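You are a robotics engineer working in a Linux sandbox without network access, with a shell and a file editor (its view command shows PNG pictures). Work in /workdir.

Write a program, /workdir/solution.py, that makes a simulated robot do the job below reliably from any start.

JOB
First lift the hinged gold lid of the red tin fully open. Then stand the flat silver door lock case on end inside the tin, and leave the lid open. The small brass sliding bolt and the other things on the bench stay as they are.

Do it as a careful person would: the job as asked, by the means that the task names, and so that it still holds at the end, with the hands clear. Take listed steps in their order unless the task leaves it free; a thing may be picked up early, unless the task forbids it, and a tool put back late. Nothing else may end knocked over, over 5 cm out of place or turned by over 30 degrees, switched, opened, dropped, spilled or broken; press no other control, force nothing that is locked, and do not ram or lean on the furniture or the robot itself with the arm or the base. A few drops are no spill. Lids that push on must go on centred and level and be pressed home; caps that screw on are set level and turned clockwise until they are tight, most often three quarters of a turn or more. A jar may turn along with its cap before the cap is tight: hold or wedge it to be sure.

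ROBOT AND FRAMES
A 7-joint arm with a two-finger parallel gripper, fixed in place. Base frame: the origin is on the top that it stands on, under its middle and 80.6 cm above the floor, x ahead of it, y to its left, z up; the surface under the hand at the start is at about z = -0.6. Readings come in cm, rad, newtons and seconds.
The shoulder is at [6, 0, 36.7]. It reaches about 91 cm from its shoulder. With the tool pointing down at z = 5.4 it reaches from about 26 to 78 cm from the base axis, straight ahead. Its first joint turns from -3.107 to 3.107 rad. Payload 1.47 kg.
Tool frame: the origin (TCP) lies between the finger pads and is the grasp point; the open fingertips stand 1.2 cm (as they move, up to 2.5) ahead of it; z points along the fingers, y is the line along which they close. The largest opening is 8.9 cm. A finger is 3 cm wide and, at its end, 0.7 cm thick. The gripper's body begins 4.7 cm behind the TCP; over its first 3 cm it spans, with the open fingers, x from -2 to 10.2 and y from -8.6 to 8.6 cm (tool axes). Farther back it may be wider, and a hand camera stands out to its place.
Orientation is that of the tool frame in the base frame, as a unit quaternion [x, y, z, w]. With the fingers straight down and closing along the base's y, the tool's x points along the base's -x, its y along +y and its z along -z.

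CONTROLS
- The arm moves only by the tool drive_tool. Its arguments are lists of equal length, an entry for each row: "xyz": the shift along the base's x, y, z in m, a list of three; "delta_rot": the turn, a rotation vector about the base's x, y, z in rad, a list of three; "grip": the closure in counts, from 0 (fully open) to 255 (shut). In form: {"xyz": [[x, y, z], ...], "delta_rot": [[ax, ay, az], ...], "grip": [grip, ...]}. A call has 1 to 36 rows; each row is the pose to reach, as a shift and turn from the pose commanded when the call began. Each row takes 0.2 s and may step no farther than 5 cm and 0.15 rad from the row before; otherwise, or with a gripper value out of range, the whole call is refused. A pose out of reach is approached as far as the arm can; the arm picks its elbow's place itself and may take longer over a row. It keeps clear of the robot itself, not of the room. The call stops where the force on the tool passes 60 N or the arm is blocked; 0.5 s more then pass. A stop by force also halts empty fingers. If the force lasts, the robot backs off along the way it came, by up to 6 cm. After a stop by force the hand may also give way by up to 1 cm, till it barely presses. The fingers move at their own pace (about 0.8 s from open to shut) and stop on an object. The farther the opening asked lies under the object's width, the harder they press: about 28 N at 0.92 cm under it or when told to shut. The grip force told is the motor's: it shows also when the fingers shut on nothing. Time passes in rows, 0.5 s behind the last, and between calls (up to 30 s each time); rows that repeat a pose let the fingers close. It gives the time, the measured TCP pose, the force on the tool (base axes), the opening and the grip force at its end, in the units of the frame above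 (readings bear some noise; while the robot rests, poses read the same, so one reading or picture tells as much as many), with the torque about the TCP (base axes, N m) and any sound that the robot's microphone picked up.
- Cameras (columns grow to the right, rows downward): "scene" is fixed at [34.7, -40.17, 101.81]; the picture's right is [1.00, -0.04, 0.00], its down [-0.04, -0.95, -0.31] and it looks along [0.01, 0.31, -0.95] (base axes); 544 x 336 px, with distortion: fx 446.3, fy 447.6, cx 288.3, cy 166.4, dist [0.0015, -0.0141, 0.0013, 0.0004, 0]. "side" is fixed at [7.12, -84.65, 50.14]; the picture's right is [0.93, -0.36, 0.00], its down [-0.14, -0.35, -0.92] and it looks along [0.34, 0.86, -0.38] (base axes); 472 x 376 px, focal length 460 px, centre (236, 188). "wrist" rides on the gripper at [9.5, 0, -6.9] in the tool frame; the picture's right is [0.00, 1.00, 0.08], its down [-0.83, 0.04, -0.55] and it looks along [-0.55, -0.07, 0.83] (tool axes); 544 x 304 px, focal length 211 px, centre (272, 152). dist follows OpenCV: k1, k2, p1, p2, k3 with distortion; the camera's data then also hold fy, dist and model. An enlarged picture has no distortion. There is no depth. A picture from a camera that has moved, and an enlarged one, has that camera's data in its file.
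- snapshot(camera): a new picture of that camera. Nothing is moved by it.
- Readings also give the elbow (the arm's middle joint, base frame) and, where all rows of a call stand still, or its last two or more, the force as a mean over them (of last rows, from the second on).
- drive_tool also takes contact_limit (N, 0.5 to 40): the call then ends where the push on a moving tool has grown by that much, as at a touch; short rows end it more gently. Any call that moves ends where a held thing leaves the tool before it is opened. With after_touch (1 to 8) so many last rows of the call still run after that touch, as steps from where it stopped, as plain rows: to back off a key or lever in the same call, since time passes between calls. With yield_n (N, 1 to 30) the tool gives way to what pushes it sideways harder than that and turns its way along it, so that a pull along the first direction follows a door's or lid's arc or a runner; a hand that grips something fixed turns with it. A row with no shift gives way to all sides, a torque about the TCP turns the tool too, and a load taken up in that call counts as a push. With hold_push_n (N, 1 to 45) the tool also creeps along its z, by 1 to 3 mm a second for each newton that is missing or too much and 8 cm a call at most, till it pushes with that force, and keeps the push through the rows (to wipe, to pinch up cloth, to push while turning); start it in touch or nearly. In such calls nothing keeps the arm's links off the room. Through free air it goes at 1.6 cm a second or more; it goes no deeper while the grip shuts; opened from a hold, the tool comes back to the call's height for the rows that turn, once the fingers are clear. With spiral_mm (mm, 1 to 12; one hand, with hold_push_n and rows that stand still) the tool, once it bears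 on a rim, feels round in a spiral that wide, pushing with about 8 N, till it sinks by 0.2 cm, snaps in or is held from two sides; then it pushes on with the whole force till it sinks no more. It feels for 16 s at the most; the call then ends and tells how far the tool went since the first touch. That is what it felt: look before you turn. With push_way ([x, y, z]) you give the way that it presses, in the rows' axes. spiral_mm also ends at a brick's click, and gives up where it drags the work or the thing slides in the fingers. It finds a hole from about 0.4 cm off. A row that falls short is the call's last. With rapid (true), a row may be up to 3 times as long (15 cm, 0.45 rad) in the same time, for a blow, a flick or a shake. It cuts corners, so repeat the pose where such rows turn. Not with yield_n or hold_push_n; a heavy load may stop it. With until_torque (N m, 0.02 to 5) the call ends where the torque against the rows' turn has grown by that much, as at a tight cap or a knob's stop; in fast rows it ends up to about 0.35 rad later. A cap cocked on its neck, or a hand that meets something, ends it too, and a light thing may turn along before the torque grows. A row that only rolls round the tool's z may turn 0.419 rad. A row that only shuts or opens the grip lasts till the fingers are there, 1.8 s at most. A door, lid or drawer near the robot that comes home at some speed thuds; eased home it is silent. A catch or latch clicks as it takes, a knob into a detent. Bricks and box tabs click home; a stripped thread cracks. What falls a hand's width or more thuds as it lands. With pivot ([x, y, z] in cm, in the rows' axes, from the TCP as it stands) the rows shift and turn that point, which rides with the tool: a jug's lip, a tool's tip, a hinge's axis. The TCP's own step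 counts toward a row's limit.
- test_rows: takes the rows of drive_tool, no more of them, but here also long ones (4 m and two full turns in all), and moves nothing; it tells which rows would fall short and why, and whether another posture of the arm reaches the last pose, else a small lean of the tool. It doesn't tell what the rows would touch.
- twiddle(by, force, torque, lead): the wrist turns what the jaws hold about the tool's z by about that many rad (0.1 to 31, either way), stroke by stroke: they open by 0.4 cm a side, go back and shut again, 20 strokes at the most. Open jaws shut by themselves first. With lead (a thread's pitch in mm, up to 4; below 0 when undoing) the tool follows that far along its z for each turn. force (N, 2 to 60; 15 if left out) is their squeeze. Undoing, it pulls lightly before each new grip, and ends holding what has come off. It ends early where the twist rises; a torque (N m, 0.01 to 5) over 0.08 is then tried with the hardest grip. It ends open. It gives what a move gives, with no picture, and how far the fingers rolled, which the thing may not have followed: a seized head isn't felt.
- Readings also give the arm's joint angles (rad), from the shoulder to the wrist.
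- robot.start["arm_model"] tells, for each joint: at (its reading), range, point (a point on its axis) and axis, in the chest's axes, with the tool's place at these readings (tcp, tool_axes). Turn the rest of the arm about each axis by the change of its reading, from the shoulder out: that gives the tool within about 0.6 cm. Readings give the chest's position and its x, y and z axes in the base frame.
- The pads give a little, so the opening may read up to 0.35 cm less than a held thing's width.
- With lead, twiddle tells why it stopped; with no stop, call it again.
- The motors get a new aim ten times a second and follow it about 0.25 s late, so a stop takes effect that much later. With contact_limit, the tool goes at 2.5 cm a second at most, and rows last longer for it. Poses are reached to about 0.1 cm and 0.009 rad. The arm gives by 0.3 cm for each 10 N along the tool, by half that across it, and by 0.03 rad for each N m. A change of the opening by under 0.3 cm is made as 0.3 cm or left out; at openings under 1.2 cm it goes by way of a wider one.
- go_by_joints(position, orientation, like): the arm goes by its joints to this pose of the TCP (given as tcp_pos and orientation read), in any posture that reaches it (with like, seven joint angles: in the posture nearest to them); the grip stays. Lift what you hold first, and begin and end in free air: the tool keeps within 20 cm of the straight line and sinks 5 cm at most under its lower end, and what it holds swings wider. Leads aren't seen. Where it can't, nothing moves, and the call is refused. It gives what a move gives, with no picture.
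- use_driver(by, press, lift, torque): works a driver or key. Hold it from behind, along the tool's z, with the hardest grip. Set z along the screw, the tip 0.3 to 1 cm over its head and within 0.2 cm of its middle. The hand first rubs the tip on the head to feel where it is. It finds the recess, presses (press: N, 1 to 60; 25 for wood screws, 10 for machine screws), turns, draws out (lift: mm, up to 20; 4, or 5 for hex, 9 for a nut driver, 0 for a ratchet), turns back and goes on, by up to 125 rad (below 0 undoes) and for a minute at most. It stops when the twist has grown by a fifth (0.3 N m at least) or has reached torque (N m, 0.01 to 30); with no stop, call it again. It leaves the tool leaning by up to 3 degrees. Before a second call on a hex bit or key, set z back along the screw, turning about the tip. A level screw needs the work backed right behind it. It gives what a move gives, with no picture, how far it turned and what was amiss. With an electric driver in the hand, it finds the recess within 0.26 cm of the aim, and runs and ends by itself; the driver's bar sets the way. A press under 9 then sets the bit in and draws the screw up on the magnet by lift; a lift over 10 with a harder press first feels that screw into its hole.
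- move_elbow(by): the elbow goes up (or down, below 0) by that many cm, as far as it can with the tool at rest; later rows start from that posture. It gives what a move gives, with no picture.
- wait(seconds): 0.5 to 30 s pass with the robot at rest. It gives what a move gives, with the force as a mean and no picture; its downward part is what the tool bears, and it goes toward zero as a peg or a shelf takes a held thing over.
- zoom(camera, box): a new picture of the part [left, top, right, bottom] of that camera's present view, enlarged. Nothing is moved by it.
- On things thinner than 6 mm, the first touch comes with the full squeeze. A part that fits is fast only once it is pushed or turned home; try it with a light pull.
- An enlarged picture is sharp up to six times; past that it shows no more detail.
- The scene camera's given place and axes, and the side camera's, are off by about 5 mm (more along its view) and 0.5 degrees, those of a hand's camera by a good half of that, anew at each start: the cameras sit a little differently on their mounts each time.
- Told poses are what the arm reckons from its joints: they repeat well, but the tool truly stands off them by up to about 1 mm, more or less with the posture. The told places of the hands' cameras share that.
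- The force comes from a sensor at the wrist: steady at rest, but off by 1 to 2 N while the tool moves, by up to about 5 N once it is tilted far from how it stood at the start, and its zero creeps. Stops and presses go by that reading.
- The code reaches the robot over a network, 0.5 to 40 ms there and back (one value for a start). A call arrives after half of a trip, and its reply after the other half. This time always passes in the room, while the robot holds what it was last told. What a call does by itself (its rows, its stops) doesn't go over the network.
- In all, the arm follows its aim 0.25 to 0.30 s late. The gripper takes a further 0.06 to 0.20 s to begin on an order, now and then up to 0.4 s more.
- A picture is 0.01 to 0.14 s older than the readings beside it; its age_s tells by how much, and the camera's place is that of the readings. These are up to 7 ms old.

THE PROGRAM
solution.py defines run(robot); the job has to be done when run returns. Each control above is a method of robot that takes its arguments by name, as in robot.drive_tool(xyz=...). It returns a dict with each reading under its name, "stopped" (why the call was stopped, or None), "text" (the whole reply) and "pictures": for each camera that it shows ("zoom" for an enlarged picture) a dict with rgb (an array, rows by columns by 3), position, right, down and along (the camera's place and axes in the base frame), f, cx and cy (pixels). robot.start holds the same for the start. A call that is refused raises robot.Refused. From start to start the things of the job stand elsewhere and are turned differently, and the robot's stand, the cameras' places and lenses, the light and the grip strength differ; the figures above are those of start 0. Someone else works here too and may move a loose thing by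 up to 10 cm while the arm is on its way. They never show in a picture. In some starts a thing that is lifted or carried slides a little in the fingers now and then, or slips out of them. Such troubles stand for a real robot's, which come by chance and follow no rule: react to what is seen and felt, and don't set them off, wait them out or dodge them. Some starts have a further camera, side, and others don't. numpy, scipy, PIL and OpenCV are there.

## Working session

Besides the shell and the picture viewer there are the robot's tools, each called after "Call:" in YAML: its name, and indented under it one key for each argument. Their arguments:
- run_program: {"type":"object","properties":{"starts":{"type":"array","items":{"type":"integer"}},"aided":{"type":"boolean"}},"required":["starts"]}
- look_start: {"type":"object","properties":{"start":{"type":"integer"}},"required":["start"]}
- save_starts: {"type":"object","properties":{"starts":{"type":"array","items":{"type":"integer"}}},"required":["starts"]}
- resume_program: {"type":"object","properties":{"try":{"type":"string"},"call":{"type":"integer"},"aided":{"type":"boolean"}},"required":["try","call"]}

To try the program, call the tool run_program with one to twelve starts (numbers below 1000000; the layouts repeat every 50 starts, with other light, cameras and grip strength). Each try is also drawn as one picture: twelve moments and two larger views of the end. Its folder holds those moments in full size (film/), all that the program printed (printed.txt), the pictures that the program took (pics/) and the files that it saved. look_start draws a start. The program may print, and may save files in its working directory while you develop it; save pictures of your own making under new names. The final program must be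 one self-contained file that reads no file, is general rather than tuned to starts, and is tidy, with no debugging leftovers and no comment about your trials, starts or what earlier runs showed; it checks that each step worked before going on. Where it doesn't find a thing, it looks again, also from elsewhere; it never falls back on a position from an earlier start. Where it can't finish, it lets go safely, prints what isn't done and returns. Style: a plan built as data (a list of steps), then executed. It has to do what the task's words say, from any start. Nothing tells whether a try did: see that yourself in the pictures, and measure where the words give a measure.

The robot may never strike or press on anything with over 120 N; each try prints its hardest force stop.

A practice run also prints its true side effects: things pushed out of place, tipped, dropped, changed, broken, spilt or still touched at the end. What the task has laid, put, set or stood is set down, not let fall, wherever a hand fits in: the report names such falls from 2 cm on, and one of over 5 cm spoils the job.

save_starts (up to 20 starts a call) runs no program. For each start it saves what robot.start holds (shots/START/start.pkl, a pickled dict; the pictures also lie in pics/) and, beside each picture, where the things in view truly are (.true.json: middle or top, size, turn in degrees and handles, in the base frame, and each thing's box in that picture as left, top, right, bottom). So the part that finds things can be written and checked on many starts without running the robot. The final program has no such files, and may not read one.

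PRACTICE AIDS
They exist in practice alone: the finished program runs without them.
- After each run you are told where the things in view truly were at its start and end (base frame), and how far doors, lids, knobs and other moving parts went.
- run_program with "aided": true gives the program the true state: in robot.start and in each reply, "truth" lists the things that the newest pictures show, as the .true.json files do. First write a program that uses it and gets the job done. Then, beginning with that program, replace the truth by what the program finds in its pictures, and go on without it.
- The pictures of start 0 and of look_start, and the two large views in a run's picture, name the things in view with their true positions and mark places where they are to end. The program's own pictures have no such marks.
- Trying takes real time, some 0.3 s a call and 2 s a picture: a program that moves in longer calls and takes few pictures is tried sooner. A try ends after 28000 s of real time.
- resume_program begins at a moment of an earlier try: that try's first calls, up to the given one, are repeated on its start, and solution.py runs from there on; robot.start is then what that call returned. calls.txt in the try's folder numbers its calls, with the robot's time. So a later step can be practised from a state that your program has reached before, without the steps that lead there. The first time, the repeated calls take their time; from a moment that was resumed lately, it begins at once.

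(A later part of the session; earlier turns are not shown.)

Call:
run_program:
  starts: [503,511,527,538,546,550,567,574,582,593,619,635]

```text
start 503: the program ran to its end; ended at 236 s after 152 calls; force stops 0; side effects: none; picture: runs/049_start503/film.png
truly, at the start (base frame, cm): spiced caddy lid middle [3.9, -52.2, 12.6], turned to -0.0 degrees (shut 0.0, open 105.0); lock case middle [47.1, -48.2, 1.0], turned -50.0 degrees; spiced tea caddy middle [4.0, -52.1, 6.0], turned -12.0 degrees
truly, at the end (base frame, cm): spiced caddy lid middle [5.2, -45.5, 17.1], turned to 105.0 degrees (shut 0.0, open 105.0); lock case middle [3.4, -53.5, 8.2], turned 62.0 degrees; inside of the spiced caddy top [3.9, -52.0, 0.1], turned -11.0 degrees; lock latch middle [4.3, -50.5, 5.5], slid to -0.0 (shut 0.0, open 1.2); spiced tea caddy middle [3.9, -52.0, 6.0], turned -11.0 degrees; digital caliper middle [12.5, -33.9, 0.3], turned -71.0 degrees; caliper jaw middle [11.8, -27.7, 0.6], slid to -0.0 (shut 0.0, open 11.0); bolt knob middle [31.7, -41.2, 1.1], slid to -0.0 (shut 0.0, open 2.8)
truly, parts that move: spiced caddy lid turns from 0 (shut) to 105 (open) degrees: -0 at the start, -0 to 105 on the way, 105 at the end; caliper jaw slides from 0 (shut) to 110 (open) mm: -0 at the start, -0 to -0 on the way, -0 at the end; bolt knob slides from 0 (shut) to 28 (open) mm: -0 at the start, -0 to -0 on the way, -0 at the end; blue clamp jaw slides from -36 (shut) to 114 (open) mm: -36.4 at the start, -36.4 to -36.4 on the way, -36.4 at the end; gauge fence slides from 0 (shut) to 84 (open) mm: 0 at the start, 0 to 0 on the way, 0 at the end; strap hinge leaf turns from 0 (shut) to 175 (open) degrees: -0 at the start, -0 to -0 on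 the way, -0 at the end; bevel tongue turns from 0 (shut) to 90 (open) degrees: 0 at the start, 0 to 0 on the way, 0 at the end; red clamp jaw slides from -36 (shut) to 114 (open) mm: -36.4 at the start, -36.4 to -36.4 on the way, -36.4 at the end
Done: the lid is open and the lock case stands in the tin.

start 511: the program ran to its end; ended at 330 s after 217 calls; force stops 0; side effects: none; picture: runs/049_start511/film.png
truly, at the start (base frame, cm): spiced caddy lid middle [5.9, -44.6, 12.3], turned to 15.7 degrees (shut 0.0, open 105.0); lock case middle [47.6, -48.6, 0.6], turned -44.0 degrees; spiced tea caddy middle [5.9, -44.5, 5.1], turned 167.0 degrees; digital caliper middle [15.0, -33.4, 0.0], turned -80.0 degrees; sliding clamp middle [26.3, -34.4, 0.5], turned -82.0 degrees; caliper jaw middle [15.2, -27.1, 0.3], slid to -0.0 (shut 0.0, open 11.0); blue clamp jaw middle [27.1, -32.7, 0.5], slid to -3.31 (shut -3.3, open 10.4); bolt knob middle [33.8, -40.8, 0.8], slid to -0.0 (shut 0.0, open 3.0); barrel bolt middle [33.4, -41.1, 0.4], turned -139.0 degrees; gauge fence middle [34.7, -21.3, 1.6], slid to 0.0 (shut 0.0, open 8.0); pencil gauge middle [35.5, -18.4, 1.6], turned -106.0 degrees
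truly, at the end (base frame, cm): spiced caddy lid middle [4.5, -50.8, 15.2], turned to 105.0 degrees (shut 0.0, open 105.0); lock case middle [5.3, -44.3, 6.4], turned -113.0 degrees; inside of the spiced caddy top [6.1, -44.9, -0.3], turned 165.0 degrees; spiced tea caddy middle [6.1, -44.9, 5.1], turned 165.0 degrees; digital caliper middle [15.0, -33.4, 0.0], turned -80.0 degrees; lock latch middle [4.3, -47.5, 4.7], slid to 0.03 (shut 0.0, open 1.1); caliper jaw middle [15.2, -27.1, 0.3], slid to -0.0 (shut 0.0, open 11.0); sliding clamp middle [26.3, -34.4, 0.5], turned -82.0 degrees; blue clamp jaw middle [27.1, -32.7, 0.5], slid to -3.31 (shut -3.3, open 10.4); bolt knob middle [33.8, -40.8, 0.8], slid to -0.0 (shut 0.0, open 3.0); barrel bolt middle [33.4, -41.1, 0.4], turned -139.0 degrees; gauge fence middle [34.7, -21.3, 1.6], slid to 0.0 (shut 0.0, open 8.0); pencil gauge middle [35.5, -18.4, 1.6], turned -106.0 degrees; door spindle middle [43.4, -52.0, -0.1], turned -50.0 degrees; top leg of the rule middle [17.3, -3.9, 0.8], turned to 0.0 degrees (shut 0.0, open 180.0); door spindle middle [41.7, -57.3, -0.1], turned -17.0 degrees
truly, parts that move: spiced caddy lid turns from 0 (shut) to 105 (open) degrees: 15.7 at the start, 15.4 to 105 on the way, 105 at the end; caliper jaw slides from 0 (shut) to 110 (open) mm: -0 at the start, -0 to -0 on the way, -0 at the end; blue clamp jaw slides from -33 (shut) to 104 (open) mm: -33.1 at the start, -33.1 to -33.1 on the way, -33.1 at the end; bolt knob slides from 0 (shut) to 30 (open) mm: -0 at the start, -0 to -0 on the way, -0 at the end; gauge fence slides from 0 (shut) to 80 (open) mm: 0 at the start, 0 to 0 on the way, 0 at the end; strap hinge leaf turns from 0 (shut) to 175 (open) degrees: -0 at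 the start, -0 to -0 on the way, -0 at the end; lock latch slides from 0 (shut) to 11 (open) mm: -0 at the start, -0 to 0.4 on the way, 0.3 at the end; bevel tongue turns from 0 (shut) to 90 (open) degrees: 0 at the start, 0 to 0 on the way, 0 at the end
Could not pick up the lock case: the lock case does not sit in the fingers as it should
Done: the lid is open and the lock case stands in the tin.

start 527: the program ran to its end; ended at 236 s after 156 calls; force stops 0; side effects: none; picture: runs/049_start527/film.png
truly, at the start (base frame, cm): spiced caddy lid middle [74.5, -41.5, 13.2], turned to 17.7 degrees (shut 0.0, open 105.0); lock case middle [84.0, -19.5, 0.2], turned -7.0 degrees
truly, at the end (base frame, cm): spiced caddy lid middle [78.1, -36.6, 16.2], turned to 104.8 degrees (shut 0.0, open 105.0); lock case middle [74.6, -41.8, 6.5], turned -127.0 degrees; inside of the spiced caddy top [74.2, -41.9, -0.7], turned -37.0 degrees; lock latch middle [72.7, -44.8, 4.6], slid to 0.23 (shut 0.0, open 1.2); spiced tea caddy middle [74.2, -41.9, 5.1], turned -37.0 degrees; bolt knob middle [67.1, -22.3, 0.4], slid to -0.0 (shut 0.0, open 3.1); barrel bolt middle [67.6, -22.6, 0.0], turned -36.0 degrees; door spindle middle [84.2, -24.9, -0.6], turned -4.0 degrees; door spindle middle [87.7, -28.6, -0.6], turned 24.0 degrees; digital caliper middle [49.3, -29.1, -0.4], turned -41.0 degrees; blue clamp jaw middle [55.5, -18.0, 0.1], slid to -3.62 (shut -3.6, open 11.4); caliper jaw middle [45.5, -24.2, -0.2], slid to -0.0 (shut 0.0, open 11.0); sliding clamp middle [55.9, -20.0, 0.1], turned -46.0 degrees; grinding disc middle [79.5, -5.8, 7.7], turned 15.0 degrees; large screw box middle [81.6, -6.5, 3.2], turned -7.0 degrees; gauge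 fence middle [55.8, -6.6, 1.2], slid to 0.0 (shut 0.0, open 8.4)
truly, parts that move: spiced caddy lid turns from 0 (shut) to 105 (open) degrees: 17.7 at the start, 17.7 to 105 on the way, 104.8 at the end; caliper jaw slides from 0 (shut) to 110 (open) mm: -0 at the start, -0 to -0 on the way, -0 at the end; top leg of the rule turns from 0 (shut) to 180 (open) degrees: 0 at the start, 0 to 0 on the way, 0 at the end; third leg of the rule turns from 0 (shut) to 180 (open) degrees: 0 at the start, 0 to 0 on the way, 0 at the end; red clamp jaw slides from -36 (shut) to 114 (open) mm: -36.2 at the start, -36.2 to -36.2 on the way, -36.2 at the end; blue clamp jaw slides from -36 (shut) to 114 (open) mm: -36.2 at the start, -36.2 to -36.2 on the way, -36.2 at the end; gauge fence slides from 0 (shut) to 84 (open) mm: 0 at the start, 0 to 0 on the way, 0 at the end; bolt knob slides from 0 (shut) to 31 (open) mm: -0 at the start, -0 to -0 on the way, -0 at the end
Done: the lid is open and the lock case stands in the tin.

start 538: the program ran to its end; ended at 303 s after 204 calls; force stops 0; side effects: none; picture: runs/049_start538/film.png
truly, at the start (base frame, cm): spiced caddy lid middle [26.8, -46.7, 14.4], turned to 19.1 degrees (shut 0.0, open 105.0); lock case middle [46.8, -46.0, 1.1], turned -46.0 degrees; digital caliper middle [15.0, -30.0, 0.4], turned -99.0 degrees; spiced tea caddy middle [26.7, -46.5, 6.1], turned -157.0 degrees; caliper jaw middle [17.2, -24.1, 0.6], slid to -0.0 (shut 0.0, open 11.0)
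truly, at the end (base frame, cm): spiced caddy lid middle [29.5, -52.5, 17.3], turned to 104.1 degrees (shut 0.0, open 105.0); lock case middle [27.6, -45.8, 7.5], turned 113.0 degrees; lock latch middle [28.3, -48.1, 11.0], slid to -0.0 (shut 0.0, open 1.2); spiced tea caddy middle [27.0, -46.4, 6.1], turned -157.0 degrees; bolt knob middle [35.8, -35.2, 1.3], slid to -0.0 (shut 0.0, open 3.2); barrel bolt middle [35.5, -35.7, 0.9], turned -124.0 degrees; grinding disc middle [50.1, -27.3, 9.3], turned -11.0 degrees; blue clamp jaw middle [26.2, -24.8, 0.9], slid to -3.25 (shut -3.3, open 10.2); large screw box middle [51.7, -28.8, 4.5], turned -33.0 degrees; strap hinge leaf middle [39.4, -21.9, 0.1], turned to -0.0 degrees (shut 0.0, open 175.0); sliding clamp middle [25.3, -26.4, 0.9], turned -89.0 degrees; digital caliper middle [15.0, -30.0, 0.4], turned -99.0 degrees; door spindle middle [42.7, -50.0, 0.3], turned -37.0 degrees; caliper jaw middle [17.2, -24.1, 0.6], slid to -0.0 (shut 0.0, open 11.0); door spindle middle [41.5, -55.6, 0.3], turned -2.0 degrees; red clamp jaw middle [24.4, -1.9, 0.9], slid to -3.25 (shut -3.3, open 10.2)
truly, parts that move: spiced caddy lid turns from 0 (shut) to 105 (open) degrees: 19.1 at the start, 18.6 to 105 on the way, 104.1 at the end; caliper jaw slides from 0 (shut) to 110 (open) mm: -0 at the start, -0 to -0 on the way, -0 at the end; blue clamp jaw slides from -33 (shut) to 102 (open) mm: -32.5 at the start, -32.5 to -32.5 on the way, -32.5 at the end; bolt knob slides from 0 (shut) to 32 (open) mm: -0 at the start, -0 to -0 on the way, -0 at the end; gauge fence slides from 0 (shut) to 76 (open) mm: 0 at the start, 0 to 0 on the way, 0 at the end; strap hinge leaf turns from 0 (shut) to 175 (open) degrees: -0 at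 the start, -0 to -0 on the way, -0 at the end; lock latch slides from 0 (shut) to 12 (open) mm: -0 at the start, -0 to -0 on the way, -0 at the end; steel butt hinge leaf turns from 0 (shut) to 175 (open) degrees: -0 at the start, -0 to -0 on the way, -0 at the end
Could not pick up the lock case: the lock case is not where it was
Could not stand the lock case in the tin: the tin is not where it was
Done: the lid is open and the lock case stands in the tin.

start 546: the program ran to its end; ended at 432 s after 294 calls; force stops 0; side effects: none; picture: runs/049_start546/film.png
truly, at the start (base frame, cm): spiced caddy lid middle [28.2, -45.3, 11.6], turned to 14.8 degrees (shut 0.0, open 105.0); lock case middle [43.9, -48.4, 0.4], turned -54.0 degrees; inside of the spiced caddy top [28.1, -45.3, -0.4], turned -95.0 degrees; spiced tea caddy middle [28.1, -45.3, 4.7], turned -95.0 degrees; digital caliper middle [12.7, -32.5, -0.1], turned -96.0 degrees; caliper jaw middle [14.6, -26.5, 0.1], slid to -0.0 (shut 0.0, open 11.0); blue clamp jaw middle [25.4, -27.0, 0.4], slid to -3.64 (shut -3.6, open 11.4); bolt knob middle [34.4, -36.9, 0.6], slid to -0.0 (shut 0.0, open 2.9)
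truly, at the end (base frame, cm): spiced caddy lid middle [34.4, -45.7, 14.4], turned to 105.0 degrees (shut 0.0, open 105.0); lock case middle [28.4, -44.4, 5.9], turned 176.0 degrees; inside of the spiced caddy top [28.6, -45.1, -0.4], turned -96.0 degrees; lock latch middle [30.5, -44.8, 9.0], slid to -0.0 (shut 0.0, open 1.0); spiced tea caddy middle [28.6, -45.1, 4.7], turned -96.0 degrees; bolt knob middle [34.4, -36.9, 0.6], slid to -0.0 (shut 0.0, open 2.9); barrel bolt middle [34.7, -37.3, 0.3], turned -49.0 degrees; blue clamp jaw middle [25.4, -27.0, 0.4], slid to -3.64 (shut -3.6, open 11.4); door spindle middle [39.1, -53.0, -0.2], turned -63.0 degrees; grinding disc middle [52.7, -40.5, 9.0], turned -31.0 degrees; digital caliper middle [12.7, -32.5, -0.1], turned -96.0 degrees; door spindle middle [38.0, -57.6, -0.2], turned -26.0 degrees; gauge fence middle [32.8, -22.3, 1.6], slid to 0.0 (shut 0.0, open 8.6); caliper jaw middle [14.6, -26.5, 0.1], slid to -0.0 (shut 0.0, open 11.0); sliding clamp middle [24.2, -28.6, 0.4], turned -93.0 degrees; large screw box middle [53.7, -42.5, 4.1], turned -53.0 degrees
truly, parts that move: spiced caddy lid turns from 0 (shut) to 105 (open) degrees: 14.8 at the start, 14.8 to 105 on the way, 105 at the end; caliper jaw slides from 0 (shut) to 110 (open) mm: -0 at the start, -0 to -0 on the way, -0 at the end; blue clamp jaw slides from -36 (shut) to 114 (open) mm: -36.4 at the start, -36.4 to -36.4 on the way, -36.4 at the end; bolt knob slides from 0 (shut) to 29 (open) mm: -0 at the start, -0 to -0 on the way, -0 at the end; gauge fence slides from 0 (shut) to 86 (open) mm: 0 at the start, 0 to 0 on the way, 0 at the end; strap hinge leaf turns from 0 (shut) to 175 (open) degrees: -0 at the start, -0 to -0 on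 the way, -0 at the end; steel butt hinge leaf turns from 0 (shut) to 175 (open) degrees: -0 at the start, -0 to -0 on the way, -0 at the end; bevel tongue turns from 0 (shut) to 90 (open) degrees: 0 at the start, 0 to 0 on the way, 0 at the end
Could not pick up the lock case: there is no room for the hand
Could not pick up the lock case: the lock case does not sit in the fingers as it should
Could not pick up the lock case: the lock case does not sit in the fingers as it should
Done: the lid is open and the lock case stands in the tin.

start 550: the program ran to its end; ended at 236 s after 156 calls; force stops 0; side effects: none; picture: runs/049_start550/film.png
truly, at the start (base frame, cm): spiced caddy lid middle [34.5, -29.6, 11.8], turned to 11.7 degrees (shut 0.0, open 105.0); lock case middle [64.1, -5.6, 0.5], turned -6.0 degrees; gauge fence middle [41.4, 6.4, 1.5], slid to 0.0 (shut 0.0, open 8.2); blue clamp jaw middle [36.7, -3.1, 0.4], slid to -3.45 (shut -3.4, open 10.8); grinding disc middle [61.7, 8.5, 9.3], turned 11.0 degrees; pencil gauge middle [39.3, 8.7, 1.5], turned -48.0 degrees; sliding clamp middle [36.9, -5.0, 0.4], turned -49.0 degrees; bolt knob middle [49.6, -7.2, 0.6], slid to -0.0 (shut 0.0, open 2.9); caliper jaw middle [27.8, -8.1, 0.1], slid to -0.0 (shut 0.0, open 11.0); barrel bolt middle [50.0, -7.5, 0.3], turned -43.0 degrees; digital caliper middle [30.4, -13.8, -0.1], turned -54.0 degrees; large screw box middle [63.6, 7.7, 4.2], turned -11.0 degrees; steel butt hinge leaf middle [34.9, 19.7, -0.4], turned to -0.0 degrees (shut 0.0, open 175.0); red clamp jaw middle [20.5, 13.3, 0.4], slid to -3.45 (shut -3.4, open 10.8); strap hinge middle [39.7, 22.2, -0.5], turned 1.0 degrees; spiced tea caddy middle [34.4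, -29.6, 4.9], turned -24.0 degrees
truly, at the end (base frame, cm): spiced caddy lid middle [36.9, -24.0, 15.0], turned to 105.0 degrees (shut 0.0, open 105.0); lock case middle [33.4, -28.0, 7.0], turned -37.0 degrees; inside of the spiced caddy top [34.4, -29.4, -0.4], turned -25.0 degrees; lock latch middle [35.9, -29.3, 4.5], slid to -0.0 (shut 0.0, open 1.1); spiced tea caddy middle [34.4, -29.4, 4.9], turned -25.0 degrees; digital caliper middle [30.4, -13.8, -0.1], turned -54.0 degrees; caliper jaw middle [27.8, -8.1, 0.1], slid to -0.0 (shut 0.0, open 11.0); blue clamp jaw middle [36.7, -3.1, 0.4], slid to -3.45 (shut -3.4, open 10.8); bolt knob middle [49.6, -7.2, 0.6], slid to -0.0 (shut 0.0, open 2.9); barrel bolt middle [50.0, -7.5, 0.3], turned -43.0 degrees; sliding clamp middle [36.9, -5.0, 0.4], turned -49.0 degrees
truly, parts that move: spiced caddy lid turns from 0 (shut) to 105 (open) degrees: 11.7 at the start, 11.7 to 105 on the way, 105 at the end; gauge fence slides from 0 (shut) to 82 (open) mm: 0 at the start, 0 to 0 on the way, 0 at the end; blue clamp jaw slides from -34 (shut) to 108 (open) mm: -34.5 at the start, -34.5 to -34.5 on the way, -34.5 at the end; bolt knob slides from 0 (shut) to 29 (open) mm: -0 at the start, -0 to -0 on the way, -0 at the end; caliper jaw slides from 0 (shut) to 110 (open) mm: -0 at the start, -0 to -0 on the way, -0 at the end; steel butt hinge leaf turns from 0 (shut) to 175 (open) degrees: -0 at the start, -0 to -0 on the way, -0 at the end; red clamp jaw slides from -34 (shut) to 108 (open) mm: -34.5 at the start, -34.5 to -34.5 on the way, -34.5 at the end; lock latch slides from 0 (shut) to 11 (open) mm: -0 at the start, -0 to -0 on the way, -0 at the end
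Done: the lid is open and the lock case stands in the tin.

start 567: the program ran to its end; ended at 227 s after 151 calls; force stops 0; side effects: none; picture: runs/049_start567/film.png
truly, at the start (base frame, cm): spiced caddy lid middle [52.3, -38.6, 12.8], turned to 19.3 degrees (shut 0.0, open 105.0); lock case middle [75.4, -3.7, 0.7], turned -8.0 degrees; pencil gauge middle [46.1, 6.1, 1.7], turned -43.0 degrees; gauge fence middle [48.4, 4.0, 1.8], slid to 0.0 (shut 0.0, open 8.3); sliding clamp middle [50.0, -5.4, 0.6], turned -32.0 degrees
truly, at the end (base frame, cm): spiced caddy lid middle [58.1, -37.0, 15.4], turned to 105.0 degrees (shut 0.0, open 105.0); lock case middle [52.1, -36.9, 7.3], turned -91.0 degrees; inside of the spiced caddy top [52.2, -38.4, -0.1], turned -77.0 degrees; lock latch middle [53.0, -39.6, 4.8], slid to -0.0 (shut 0.0, open 1.1); spiced tea caddy middle [52.2, -38.4, 5.2], turned -77.0 degrees; digital caliper middle [45.1, -17.2, 0.2], turned -35.0 degrees; caliper jaw middle [40.8, -12.7, 0.4], slid to -0.0 (shut 0.0, open 11.0); bolt knob middle [61.4, -6.1, 0.9], slid to -0.0 (shut 0.0, open 3.0); blue clamp jaw middle [49.2, -3.7, 0.6], slid to -3.31 (shut -3.3, open 10.4); barrel bolt middle [61.9, -6.2, 0.6], turned -5.0 degrees; sliding clamp middle [50.0, -5.4, 0.6], turned -32.0 degrees; gauge fence middle [48.4, 4.0, 1.8], slid to 0.0 (shut 0.0, open 8.3); door spindle middle [76.6, -9.6, 0.1], turned -3.0 degrees
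truly, parts that move: spiced caddy lid turns from 0 (shut) to 105 (open) degrees: 19.3 at the start, 19.3 to 105 on the way, 105 at the end; gauge fence slides from 0 (shut) to 83 (open) mm: 0 at the start, 0 to 0 on the way, 0 at the end; caliper jaw slides from 0 (shut) to 110 (open) mm: -0 at the start, -0 to -0 on the way, -0 at the end; blue clamp jaw slides from -33 (shut) to 104 (open) mm: -33.1 at the start, -33.1 to -33.1 on the way, -33.1 at the end; bolt knob slides from 0 (shut) to 30 (open) mm: -0 at the start, -0 to -0 on the way, -0 at the end; top leg of the rule turns from 0 (shut) to 180 (open) degrees: 0 at the start, 0 to 0 on the way, 0 at the end; third leg of the rule turns from 0 (shut) to 180 (open) degrees: 0 at the start, 0 to 0 on the way, 0 at the end; second leg of the rule turns from 0 (shut) to 180 (open) degrees: 0 at the start, 0 to 0 on the way, 0 at the end
Done: the lid is open and the lock case stands in the tin.

start 574: the program ran to its end; ended at 278 s after 190 calls; force stops 0; side effects: none; picture: runs/049_start574/film.png
truly, at the start (base frame, cm): spiced caddy lid middle [68.2, -8.7, 12.4], turned to 7.7 degrees (shut 0.0, open 105.0); lock case middle [75.9, 39.1, 0.2], turned 34.0 degrees; top leg of the rule middle [31.1, 14.6, 0.1], turned to 0.0 degrees (shut 0.0, open 180.0); third leg of the rule middle [31.1, 14.6, -0.2], turned to 0.0 degrees (shut 0.0, open 180.0); second leg of the rule middle [31.1, 14.6, -0.5], turned to 0.0 degrees (shut 0.0, open 180.0); folding rule middle [31.1, 14.6, -0.8], turned -8.0 degrees; red clamp jaw middle [30.3, 23.4, 0.1], slid to -3.62 (shut -3.6, open 11.4); caliper jaw middle [49.8, 13.4, -0.3], slid to -0.0 (shut 0.0, open 11.0); sliding clamp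 middle [54.9, 20.9, 0.1], turned -7.0 degrees; sliding clamp middle [31.8, 22.1, 0.1], turned -7.0 degrees; pencil gauge middle [45.9, 30.2, 0.9], turned -7.0 degrees; digital caliper middle [55.8, 11.4, -0.5], turned -7.0 degrees
truly, at the end (base frame, cm): spiced caddy lid middle [62.9, -4.3, 16.2], turned to 104.9 degrees (shut 0.0, open 105.0); lock case middle [67.2, -8.9, 6.5], turned -40.0 degrees; lock latch middle [70.1, -11.0, 4.6], slid to 0.23 (shut 0.0, open 1.2); spiced tea caddy middle [68.0, -8.5, 5.1], turned 50.0 degrees; digital caliper middle [55.8, 11.4, -0.5], turned -7.0 degrees; caliper jaw middle [49.8, 13.4, -0.3], slid to -0.0 (shut 0.0, open 11.0)
truly, parts that move: spiced caddy lid turns from 0 (shut) to 105 (open) degrees: 7.7 at the start, 7.7 to 105 on the way, 104.9 at the end; top leg of the rule turns from 0 (shut) to 180 (open) degrees: 0 at the start, 0 to 0 on the way, 0 at the end; third leg of the rule turns from 0 (shut) to 180 (open) degrees: 0 at the start, 0 to 0 on the way, 0 at the end; second leg of the rule turns from 0 (shut) to 180 (open) degrees: 0 at the start, 0 to 0 on the way, 0 at the end; red clamp jaw slides from -36 (shut) to 114 (open) mm: -36.2 at the start, -36.2 to -36.2 on the way, -36.2 at the end; caliper jaw slides from 0 (shut) to 110 (open) mm: -0 at the start, -0 to -0 on the way, -0 at the end; blue clamp jaw slides from -36 (shut) to 114 (open) mm: -36.2 at the start, -36.2 to -36.2 on the way, -36.2 at the end; bolt knob slides from 0 (shut) to 32 (open) mm: -0 at the start, -0 to -0 on the way, -0 at the end
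Done: the lid is open and the lock case stands in the tin.

start 582: the program ran to its end; ended at 282 s after 181 calls; force stops 0; side effects: none; picture: runs/049_start582/film.png
truly, at the start (base frame, cm): spiced caddy lid middle [18.2, -48.6, 10.9], turned to -0.0 degrees (shut 0.0, open 105.0); lock case middle [49.7, -45.7, 0.3], turned -48.0 degrees; spiced tea caddy middle [18.2, -48.7, 4.8], turned 143.0 degrees; digital caliper middle [18.0, -32.6, -0.3], turned -84.0 degrees; caliper jaw middle [18.6, -26.4, -0.1], slid to -0.0 (shut 0.0, open 11.0); blue clamp jaw middle [28.0, -27.8, 0.2], slid to -3.56 (shut -3.6, open 11.2); sliding clamp middle [27.1, -29.6, 0.2], turned -84.0 degrees; bolt knob middle [38.4, -38.4, 0.6], slid to -0.0 (shut 0.0, open 3.2); gauge fence middle [36.8, -21.3, 1.3], slid to 0.0 (shut 0.0, open 8.2); barrel bolt middle [38.5, -39.0, 0.2], turned -80.0 degrees; pencil gauge middle [36.3, -18.3, 1.2], turned -79.0 degrees
truly, at the end (base frame, cm): spiced caddy lid middle [14.2, -54.0, 15.1], turned to 104.3 degrees (shut 0.0, open 105.0); lock case middle [18.9, -50.4, 6.9], turned 143.0 degrees; inside of the spiced caddy top [17.9, -49.2, -0.6], turned 142.0 degrees; lock latch middle [16.4, -48.8, 4.4], slid to -0.0 (shut 0.0, open 1.1); spiced tea caddy middle [17.9, -49.2, 4.8], turned 142.0 degrees; digital caliper middle [18.0, -32.6, -0.3], turned -84.0 degrees; blue clamp jaw middle [28.0, -27.8, 0.2], slid to -3.56 (shut -3.6, open 11.2); bolt knob middle [38.4, -38.4, 0.6], slid to -0.0 (shut 0.0, open 3.2); caliper jaw middle [18.6, -26.4, -0.1], slid to -0.0 (shut 0.0, open 11.0); barrel bolt middle [38.5, -39.0, 0.2], turned -80.0 degrees; sliding clamp middle [27.1, -29.6, 0.2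], turned -84.0 degrees; gauge fence middle [36.8, -21.3, 1.3], slid to 0.0 (shut 0.0, open 8.2); door spindle middle [46.2, -50.7, -0.4], turned -35.0 degrees; door spindle middle [45.4, -55.6, -0.4], turned -15.0 degrees; pencil gauge middle [36.3, -18.3, 1.2], turned -79.0 degrees; grinding disc middle [59.9, -32.5, 8.1], turned -64.0 degrees
truly, parts that move: spiced caddy lid turns from 0 (shut) to 105 (open) degrees: -0 at the start, -0 to 105 on the way, 104.3 at the end; caliper jaw slides from 0 (shut) to 110 (open) mm: -0 at the start, -0 to -0 on the way, -0 at the end; blue clamp jaw slides from -36 (shut) to 112 (open) mm: -35.6 at the start, -35.6 to -35.6 on the way, -35.6 at the end; bolt knob slides from 0 (shut) to 32 (open) mm: -0 at the start, -0 to -0 on the way, -0 at the end; gauge fence slides from 0 (shut) to 82 (open) mm: 0 at the start, 0 to 0 on the way, 0 at the end; strap hinge leaf turns from 0 (shut) to 175 (open) degrees: -0 at the start, -0 to -0 on the way, -0 at the end; steel butt hinge leaf turns from 0 (shut) to 175 (open) degrees: -0 at the start, -0 to -0 on the way, -0 at the end; lock latch slides from 0 (shut) to 11 (open) mm: -0 at the start, -0 to -0 on the way, -0 at the end
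Could not pick up the lock case: the lock case is not where it was
Done: the lid is open and the lock case stands in the tin.

start 593: the program ran to its end; ended at 240 s after 156 calls; force stops 0; side effects: none; picture: runs/049_start593/film.png
truly, at the start (base frame, cm): spiced caddy lid middle [41.3, -37.5, 11.5], turned to -0.0 degrees (shut 0.0, open 105.0); lock case middle [70.4, -5.5, 0.7], turned -8.0 degrees; spiced tea caddy middle [41.3, -37.4, 5.3], turned -39.0 degrees
truly, at the end (base frame, cm): spiced caddy lid middle [45.8, -33.0, 15.7], turned to 105.0 degrees (shut 0.0, open 105.0); lock case middle [41.2, -37.5, 6.6], turned -42.0 degrees; inside of the spiced caddy top [41.7, -37.6, -0.2], turned -42.0 degrees; lock latch middle [44.0, -39.6, 4.8], slid to 0.07 (shut 0.0, open 1.1); spiced tea caddy middle [41.7, -37.6, 5.3], turned -42.0 degrees; digital caliper middle [32.7, -15.6, 0.1], turned -50.0 degrees; caliper jaw middle [29.8, -10.0, 0.3], slid to -0.0 (shut 0.0, open 11.0)
truly, parts that move: spiced caddy lid turns from 0 (shut) to 105 (open) degrees: -0 at the start, -0 to 105 on the way, 105 at the end; caliper jaw slides from 0 (shut) to 110 (open) mm: -0 at the start, -0 to -0 on the way, -0 at the end; blue clamp jaw slides from -34 (shut) to 106 (open) mm: -33.8 at the start, -33.8 to -33.8 on the way, -33.8 at the end; bolt knob slides from 0 (shut) to 30 (open) mm: -0 at the start, -0 to -0 on the way, -0 at the end; gauge fence slides from 0 (shut) to 81 (open) mm: 0 at the start, 0 to 0 on the way, 0 at the end; top leg of the rule turns from 0 (shut) to 180 (open) degrees: 0 at the start, 0 to 0 on the way, 0 at the end; third leg of the rule turns from 0 (shut) to 180 (open) degrees: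 0 at the start, 0 to 0 on the way, 0 at the end; strap hinge leaf turns from 0 (shut) to 175 (open) degrees: -0 at the start, -0 to -0 on the way, -0 at the end
Done: the lid is open and the lock case stands in the tin.

start 619: the program ran to its end; ended at 241 s after 163 calls; force stops 0; side effects: none; picture: runs/049_start619/film.png
truly, at the start (base frame, cm): spiced caddy lid middle [30.6, -33.2, 12.8], turned to 8.3 degrees (shut 0.0, open 105.0); lock case middle [66.6, 0.9, 0.9], turned -8.0 degrees; spiced tea caddy middle [30.6, -33.2, 5.7], turned -83.0 degrees
truly, at the end (base frame, cm): spiced caddy lid middle [37.3, -32.5, 16.5], turned to 103.6 degrees (shut 0.0, open 105.0); lock case middle [30.8, -31.6, 7.9], turned -92.0 degrees; inside of the spiced caddy top [31.1, -33.1, 0.0], turned -84.0 degrees; lock latch middle [31.0, -34.7, 5.2], slid to -0.0 (shut 0.0, open 1.1); spiced tea caddy middle [31.1, -33.1, 5.7], turned -84.0 degrees; digital caliper middle [30.8, -14.4, 0.3], turned -61.0 degrees; caliper jaw middle [28.9, -8.4, 0.5], slid to -0.0 (shut 0.0, open 11.0); sliding clamp middle [38.2, -2.4, 0.7], turned -38.0 degrees; blue clamp jaw middle [37.6, -0.7, 0.7], slid to -3.39 (shut -3.4, open 10.7); bolt knob middle [50.5, -4.2, 1.1], slid to -0.0 (shut 0.0, open 3.2); barrel bolt middle [50.6, -4.7, 0.7], turned -86.0 degrees
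truly, parts that move: spiced caddy lid turns from 0 (shut) to 105 (open) degrees: 8.3 at the start, 8.3 to 105 on the way, 103.6 at the end; bolt knob slides from 0 (shut) to 32 (open) mm: -0 at the start, -0 to -0 on the way, -0 at the end; caliper jaw slides from 0 (shut) to 110 (open) mm: -0 at the start, -0 to -0 on the way, -0 at the end; blue clamp jaw slides from -34 (shut) to 107 (open) mm: -33.9 at the start, -33.9 to -33.9 on the way, -33.9 at the end; gauge fence slides from 0 (shut) to 76 (open) mm: 0 at the start, 0 to 0 on the way, 0 at the end; lock latch slides from 0 (shut) to 11 (open) mm: -0 at the start, -0 to -0 on the way, -0 at the end; strap hinge leaf turns from 0 (shut) to 175 (open) degrees: -0 at the start, -0 to -0 on the way, -0 at the end
Done: the lid is open and the lock case stands in the tin.

start 635: the program ran to its end; ended at 284 s after 178 calls; force stops 0; side effects: none; picture: runs/049_start635/film.png
truly, at the start (base frame, cm): spiced caddy lid middle [35.6, 9.6, 12.6], turned to 15.1 degrees (shut 0.0, open 105.0); lock case middle [24.9, 49.9, 0.6], turned 43.0 degrees; spiced tea caddy middle [35.7, 9.8, 5.2], turned 154.0 degrees; door spindle middle [35.0, 46.2, -0.1], turned 72.0 degrees; door spindle middle [29.6, 46.4, -0.1], turned 48.0 degrees
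truly, at the end (base frame, cm): spiced caddy lid middle [33.2, 4.2, 15.6], turned to 105.0 degrees (shut 0.0, open 105.0); lock case middle [37.4, 9.1, 7.4], turned 148.0 degrees; inside of the spiced caddy top [35.9, 9.7, -0.3], turned 154.0 degrees; lock latch middle [34.6, 10.1, 4.8], slid to -0.0 (shut 0.0, open 1.1); spiced tea caddy middle [35.9, 9.7, 5.2], turned 154.0 degrees; door spindle middle [35.0, 46.2, -0.1], turned 72.0 degrees; door spindle middle [29.6, 46.4, -0.1], turned 48.0 degrees; digital caliper middle [11.8, 18.2, 0.0], turned 6.0 degrees; blue clamp jaw middle [9.7, 29.0, 0.6], slid to -3.61 (shut -3.6, open 11.4); caliper jaw middle [5.6, 18.8, 0.3], slid to -0.0 (shut 0.0, open 11.0); sliding clamp middle [11.5, 28.2, 0.6], turned 12.0 degrees; bolt knob middle [10.9, 40.0, 0.7], slid to -0.0 (shut 0.0, open 2.8); barrel bolt middle [11.2, 40.4, 0.4], turned 55.0 degrees
truly, parts that move: spiced caddy lid turns from 0 (shut) to 105 (open) degrees: 15.1 at the start, 14.9 to 105 on the way, 105 at the end; caliper jaw slides from 0 (shut) to 110 (open) mm: -0 at the start, -0 to -0 on the way, -0 at the end; blue clamp jaw slides from -36 (shut) to 114 (open) mm: -36.1 at the start, -36.1 to -36.1 on the way, -36.1 at the end; bolt knob slides from 0 (shut) to 28 (open) mm: -0 at the start, -0 to -0 on the way, -0 at the end; gauge fence slides from 0 (shut) to 75 (open) mm: 0 at the start, 0 to 0 on the way, 0 at the end; lock latch slides from 0 (shut) to 11 (open) mm: -0 at the start, -0 to -0 on the way, -0 at the end; strap hinge leaf turns from 0 (shut) to 175 (open) degrees: -0 at the start, -0 to -0 on the way, -0 at the end; top leg of the rule turns from 0 (shut) to 180 (open) degrees: 0 at the start, 0 to 0 on the way, 0 at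 the end
Could not pick up the lock case: the lock case is not where it was
Done: the lid is open and the lock case stands in the tin.
```

```bash
cd /workdir; python - <<'E'
import cv2,glob,numpy as np
fs=sorted(glob.glob('/workdir/runs/049_*/film.png'))
T=[]
for f in fs:
    im=cv2.imread(f);t=cv2.resize(im[600:,640:],(480,300),interpolation=cv2.INTER_AREA)
    cv2.putText(t,f.split('start')[1][:3],(5,28),0,.9,(0,255,0),2);T.append(t)
cv2.imwrite('/workdir/ends049.png',np.vstack([np.hstack(T[i:i+3]) for i in range(0,12,3)]))
E
ls runs/049_start546/pics | tr '\n' ' '; ls runs/049_start511/pics | tr '\n' ' '
```

```text
000_scene.json 000_scene.png 000_side.json 000_side.png 000_wrist.json 000_wrist.png 006_wrist.json 006_wrist.png 013_wrist.json 013_wrist.png 020_wrist.json 020_wrist.png 027_wrist.json 027_wrist.png 034_zoom.json 034_zoom.png 042_zoom.json 042_zoom.png 049_wrist.json 049_wrist.png 050_zoom.json 050_zoom.png 058_zoom.json 058_zoom.png 066_zoom.json 066_zoom.png 078_wrist.json 078_wrist.png 081_wrist.json 081_wrist.png 096_zoom.json 096_zoom.png 103_zoom.json 103_zoom.png 117_wrist.json 117_wrist.png 126_wrist.json 126_wrist.png 134_zoom.json 134_zoom.png 140_zoom.json 140_zoom.png 151_wrist.json 151_wrist.png 154_wrist.json 154_wrist.png 160_wrist.json 160_wrist.png 171_wrist.json 171_wrist.png 180_zoom.json 180_zoom.png 186_zoom.json 186_zoom.png 193_zoom.json 193_zoom.png 199_zoom.json 199_zoom.png 209_wrist.json 209_wrist.png 213_wrist.json 213_wrist.png 217_wrist.json 217_wrist.png 228_wrist.json 228_wrist.png 236_zoom.json 236_zoom.png 243_zoom.json 243_zoom.png 249_zoom.json 249_zoom.png 256_zoom.json 256_zoom.png 266_wrist.json 266_wrist.png 269_wrist.json 269_wrist.png 273_wrist.json 273_wrist.png 279_wrist.json 279_wrist.png 286_wrist.json 286_wrist.png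 294_wrist.json 294_wrist.png 297_wrist.json 297_wrist.png 301_wrist.json 301_wrist.png 315_zoom.json 315_zoom.png 322_zoom.json 322_zoom.png 328_zoom.json 328_zoom.png 334_zoom.json 334_zoom.png 000_scene.json 000_scene.png 000_side.json 000_side.png 000_wrist.json 000_wrist.png 005_wrist.json 005_wrist.png 013_wrist.json 013_wrist.png 020_wrist.json 020_wrist.png 027_wrist.json 027_wrist.png 028_zoom.json 028_zoom.png 029_zoom.json 029_zoom.png 036_zoom.json 036_zoom.png 044_zoom.json 044_zoom.png 052_wrist.json 052_wrist.png 059_zoom.json 059_zoom.png 066_zoom.json 066_zoom.png 079_wrist.json 079_wrist.png 082_wrist.json 082_wrist.png 098_zoom.json 098_zoom.png 105_zoom.json 105_zoom.png 116_wrist.json 116_wrist.png 119_wrist.json 119_wrist.png 124_wrist.json 124_wrist.png 135_wrist.json 135_wrist.png 145_zoom.json 145_zoom.png 151_zoom.json 151_zoom.png 158_zoom.json 158_zoom.png 165_zoom.json 165_zoom.png 176_wrist.json 176_wrist.png 179_wrist.json 179_wrist.png 183_wrist.json 183_wrist.png 194_wrist.json 194_wrist.png 202_wrist.json 202_wrist.png 209_wrist.json 209_wrist.png 213_wrist.json 213_wrist.png 217_wrist.json 217_wrist.png 233_zoom.json 233_zoom.png 239_zoom.json 239_zoom.png 245_zoom.json 245_zoom.png 252_zoom.json 252_zoom.png 
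```

View /workdir/ends049.png

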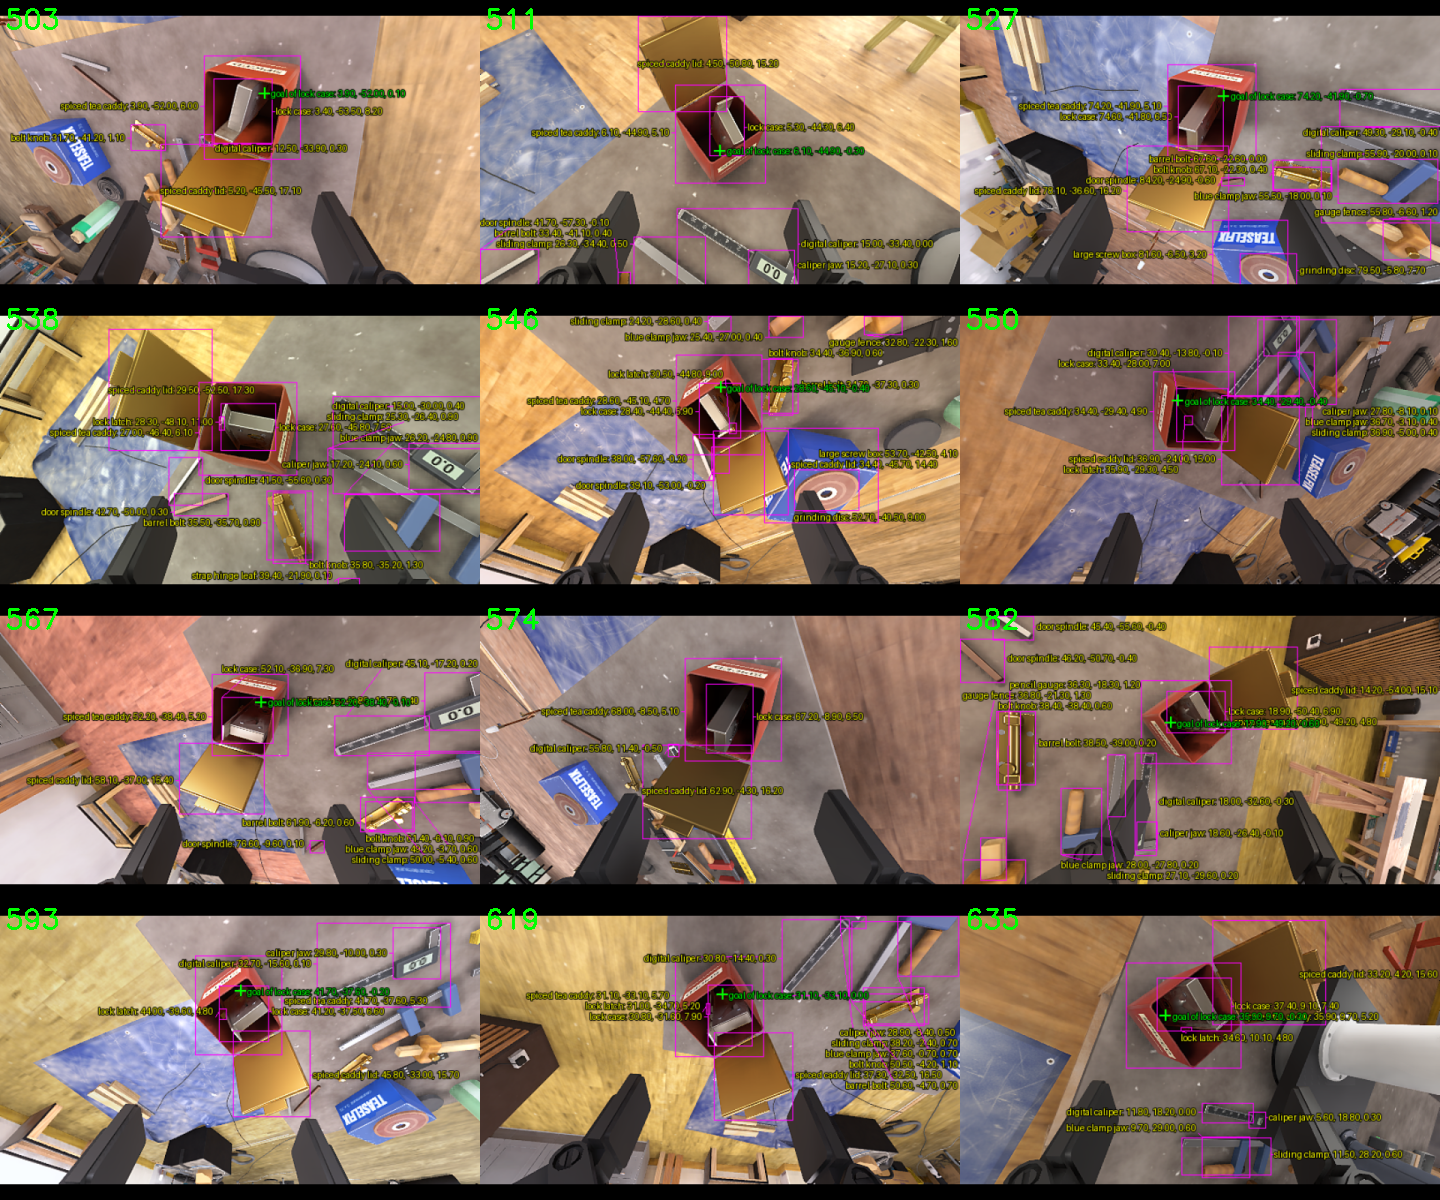

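```bash
cd /workdir && python - <<'E'
import cv2,numpy as np
fs=['049_start511/pics/135_wrist.png','049_start546/pics/171_wrist.png','049_start546/pics/228_wrist.png']
cv2.imwrite('slips049.png',np.hstack([cv2.imread('runs/'+f) for f in fs]))
E
cmp solution.py final_v2.py && cmp solution.py runs/049_start503/solution.py && echo same; grep -n "#" solution.py | grep -v -- "-----" | cut -c1-150; grep -n "print(" solution.py
```

```text
same
187:        self.high[5] = min(self.high[5], 2.4)  # beyond this the hand folds onto the forearm
783:REACH = 105     # nothing is sought farther from the base than this
936:CLUTTER = 5.0           # how high small things on the bench may reach
937:TALL = 16.0             # how high things may reach that were not looked at
938:OVERSWING = 3 * DEG     # the lid is swung this far past its stop
939:STEEP = 70 * DEG        # a hand that dips more than this takes the lock with its camera turned away
940:HOVER = 0.2             # how high over the bench the fingers shut
941:LOOSE, SNUG = 1.0, 0.5  # how much wider than the lock the jaws stand on their way, and just before they shut
945:# Each of these begins in a posture, from which the tool follows a path of poses.
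1307:# Places on the bench to look at in a search: bearing from the shoulder in degrees, and distance.
1373:    # ---- the tin
1431:    # ---- the lock on the bench
1580:    # ---- the lock in the hand
1663:# A step is given up after so many tries, or so many setbacks.
1685:            print("Not done:", "; ".join(left.name for left in PLAN[PLAN.index(step):] if not left.is_done(job)))
1692:            print(f"Could not {step.name}: {trouble}")
1695:    print("Done: the lid is open and the lock case stands in the tin.")
```

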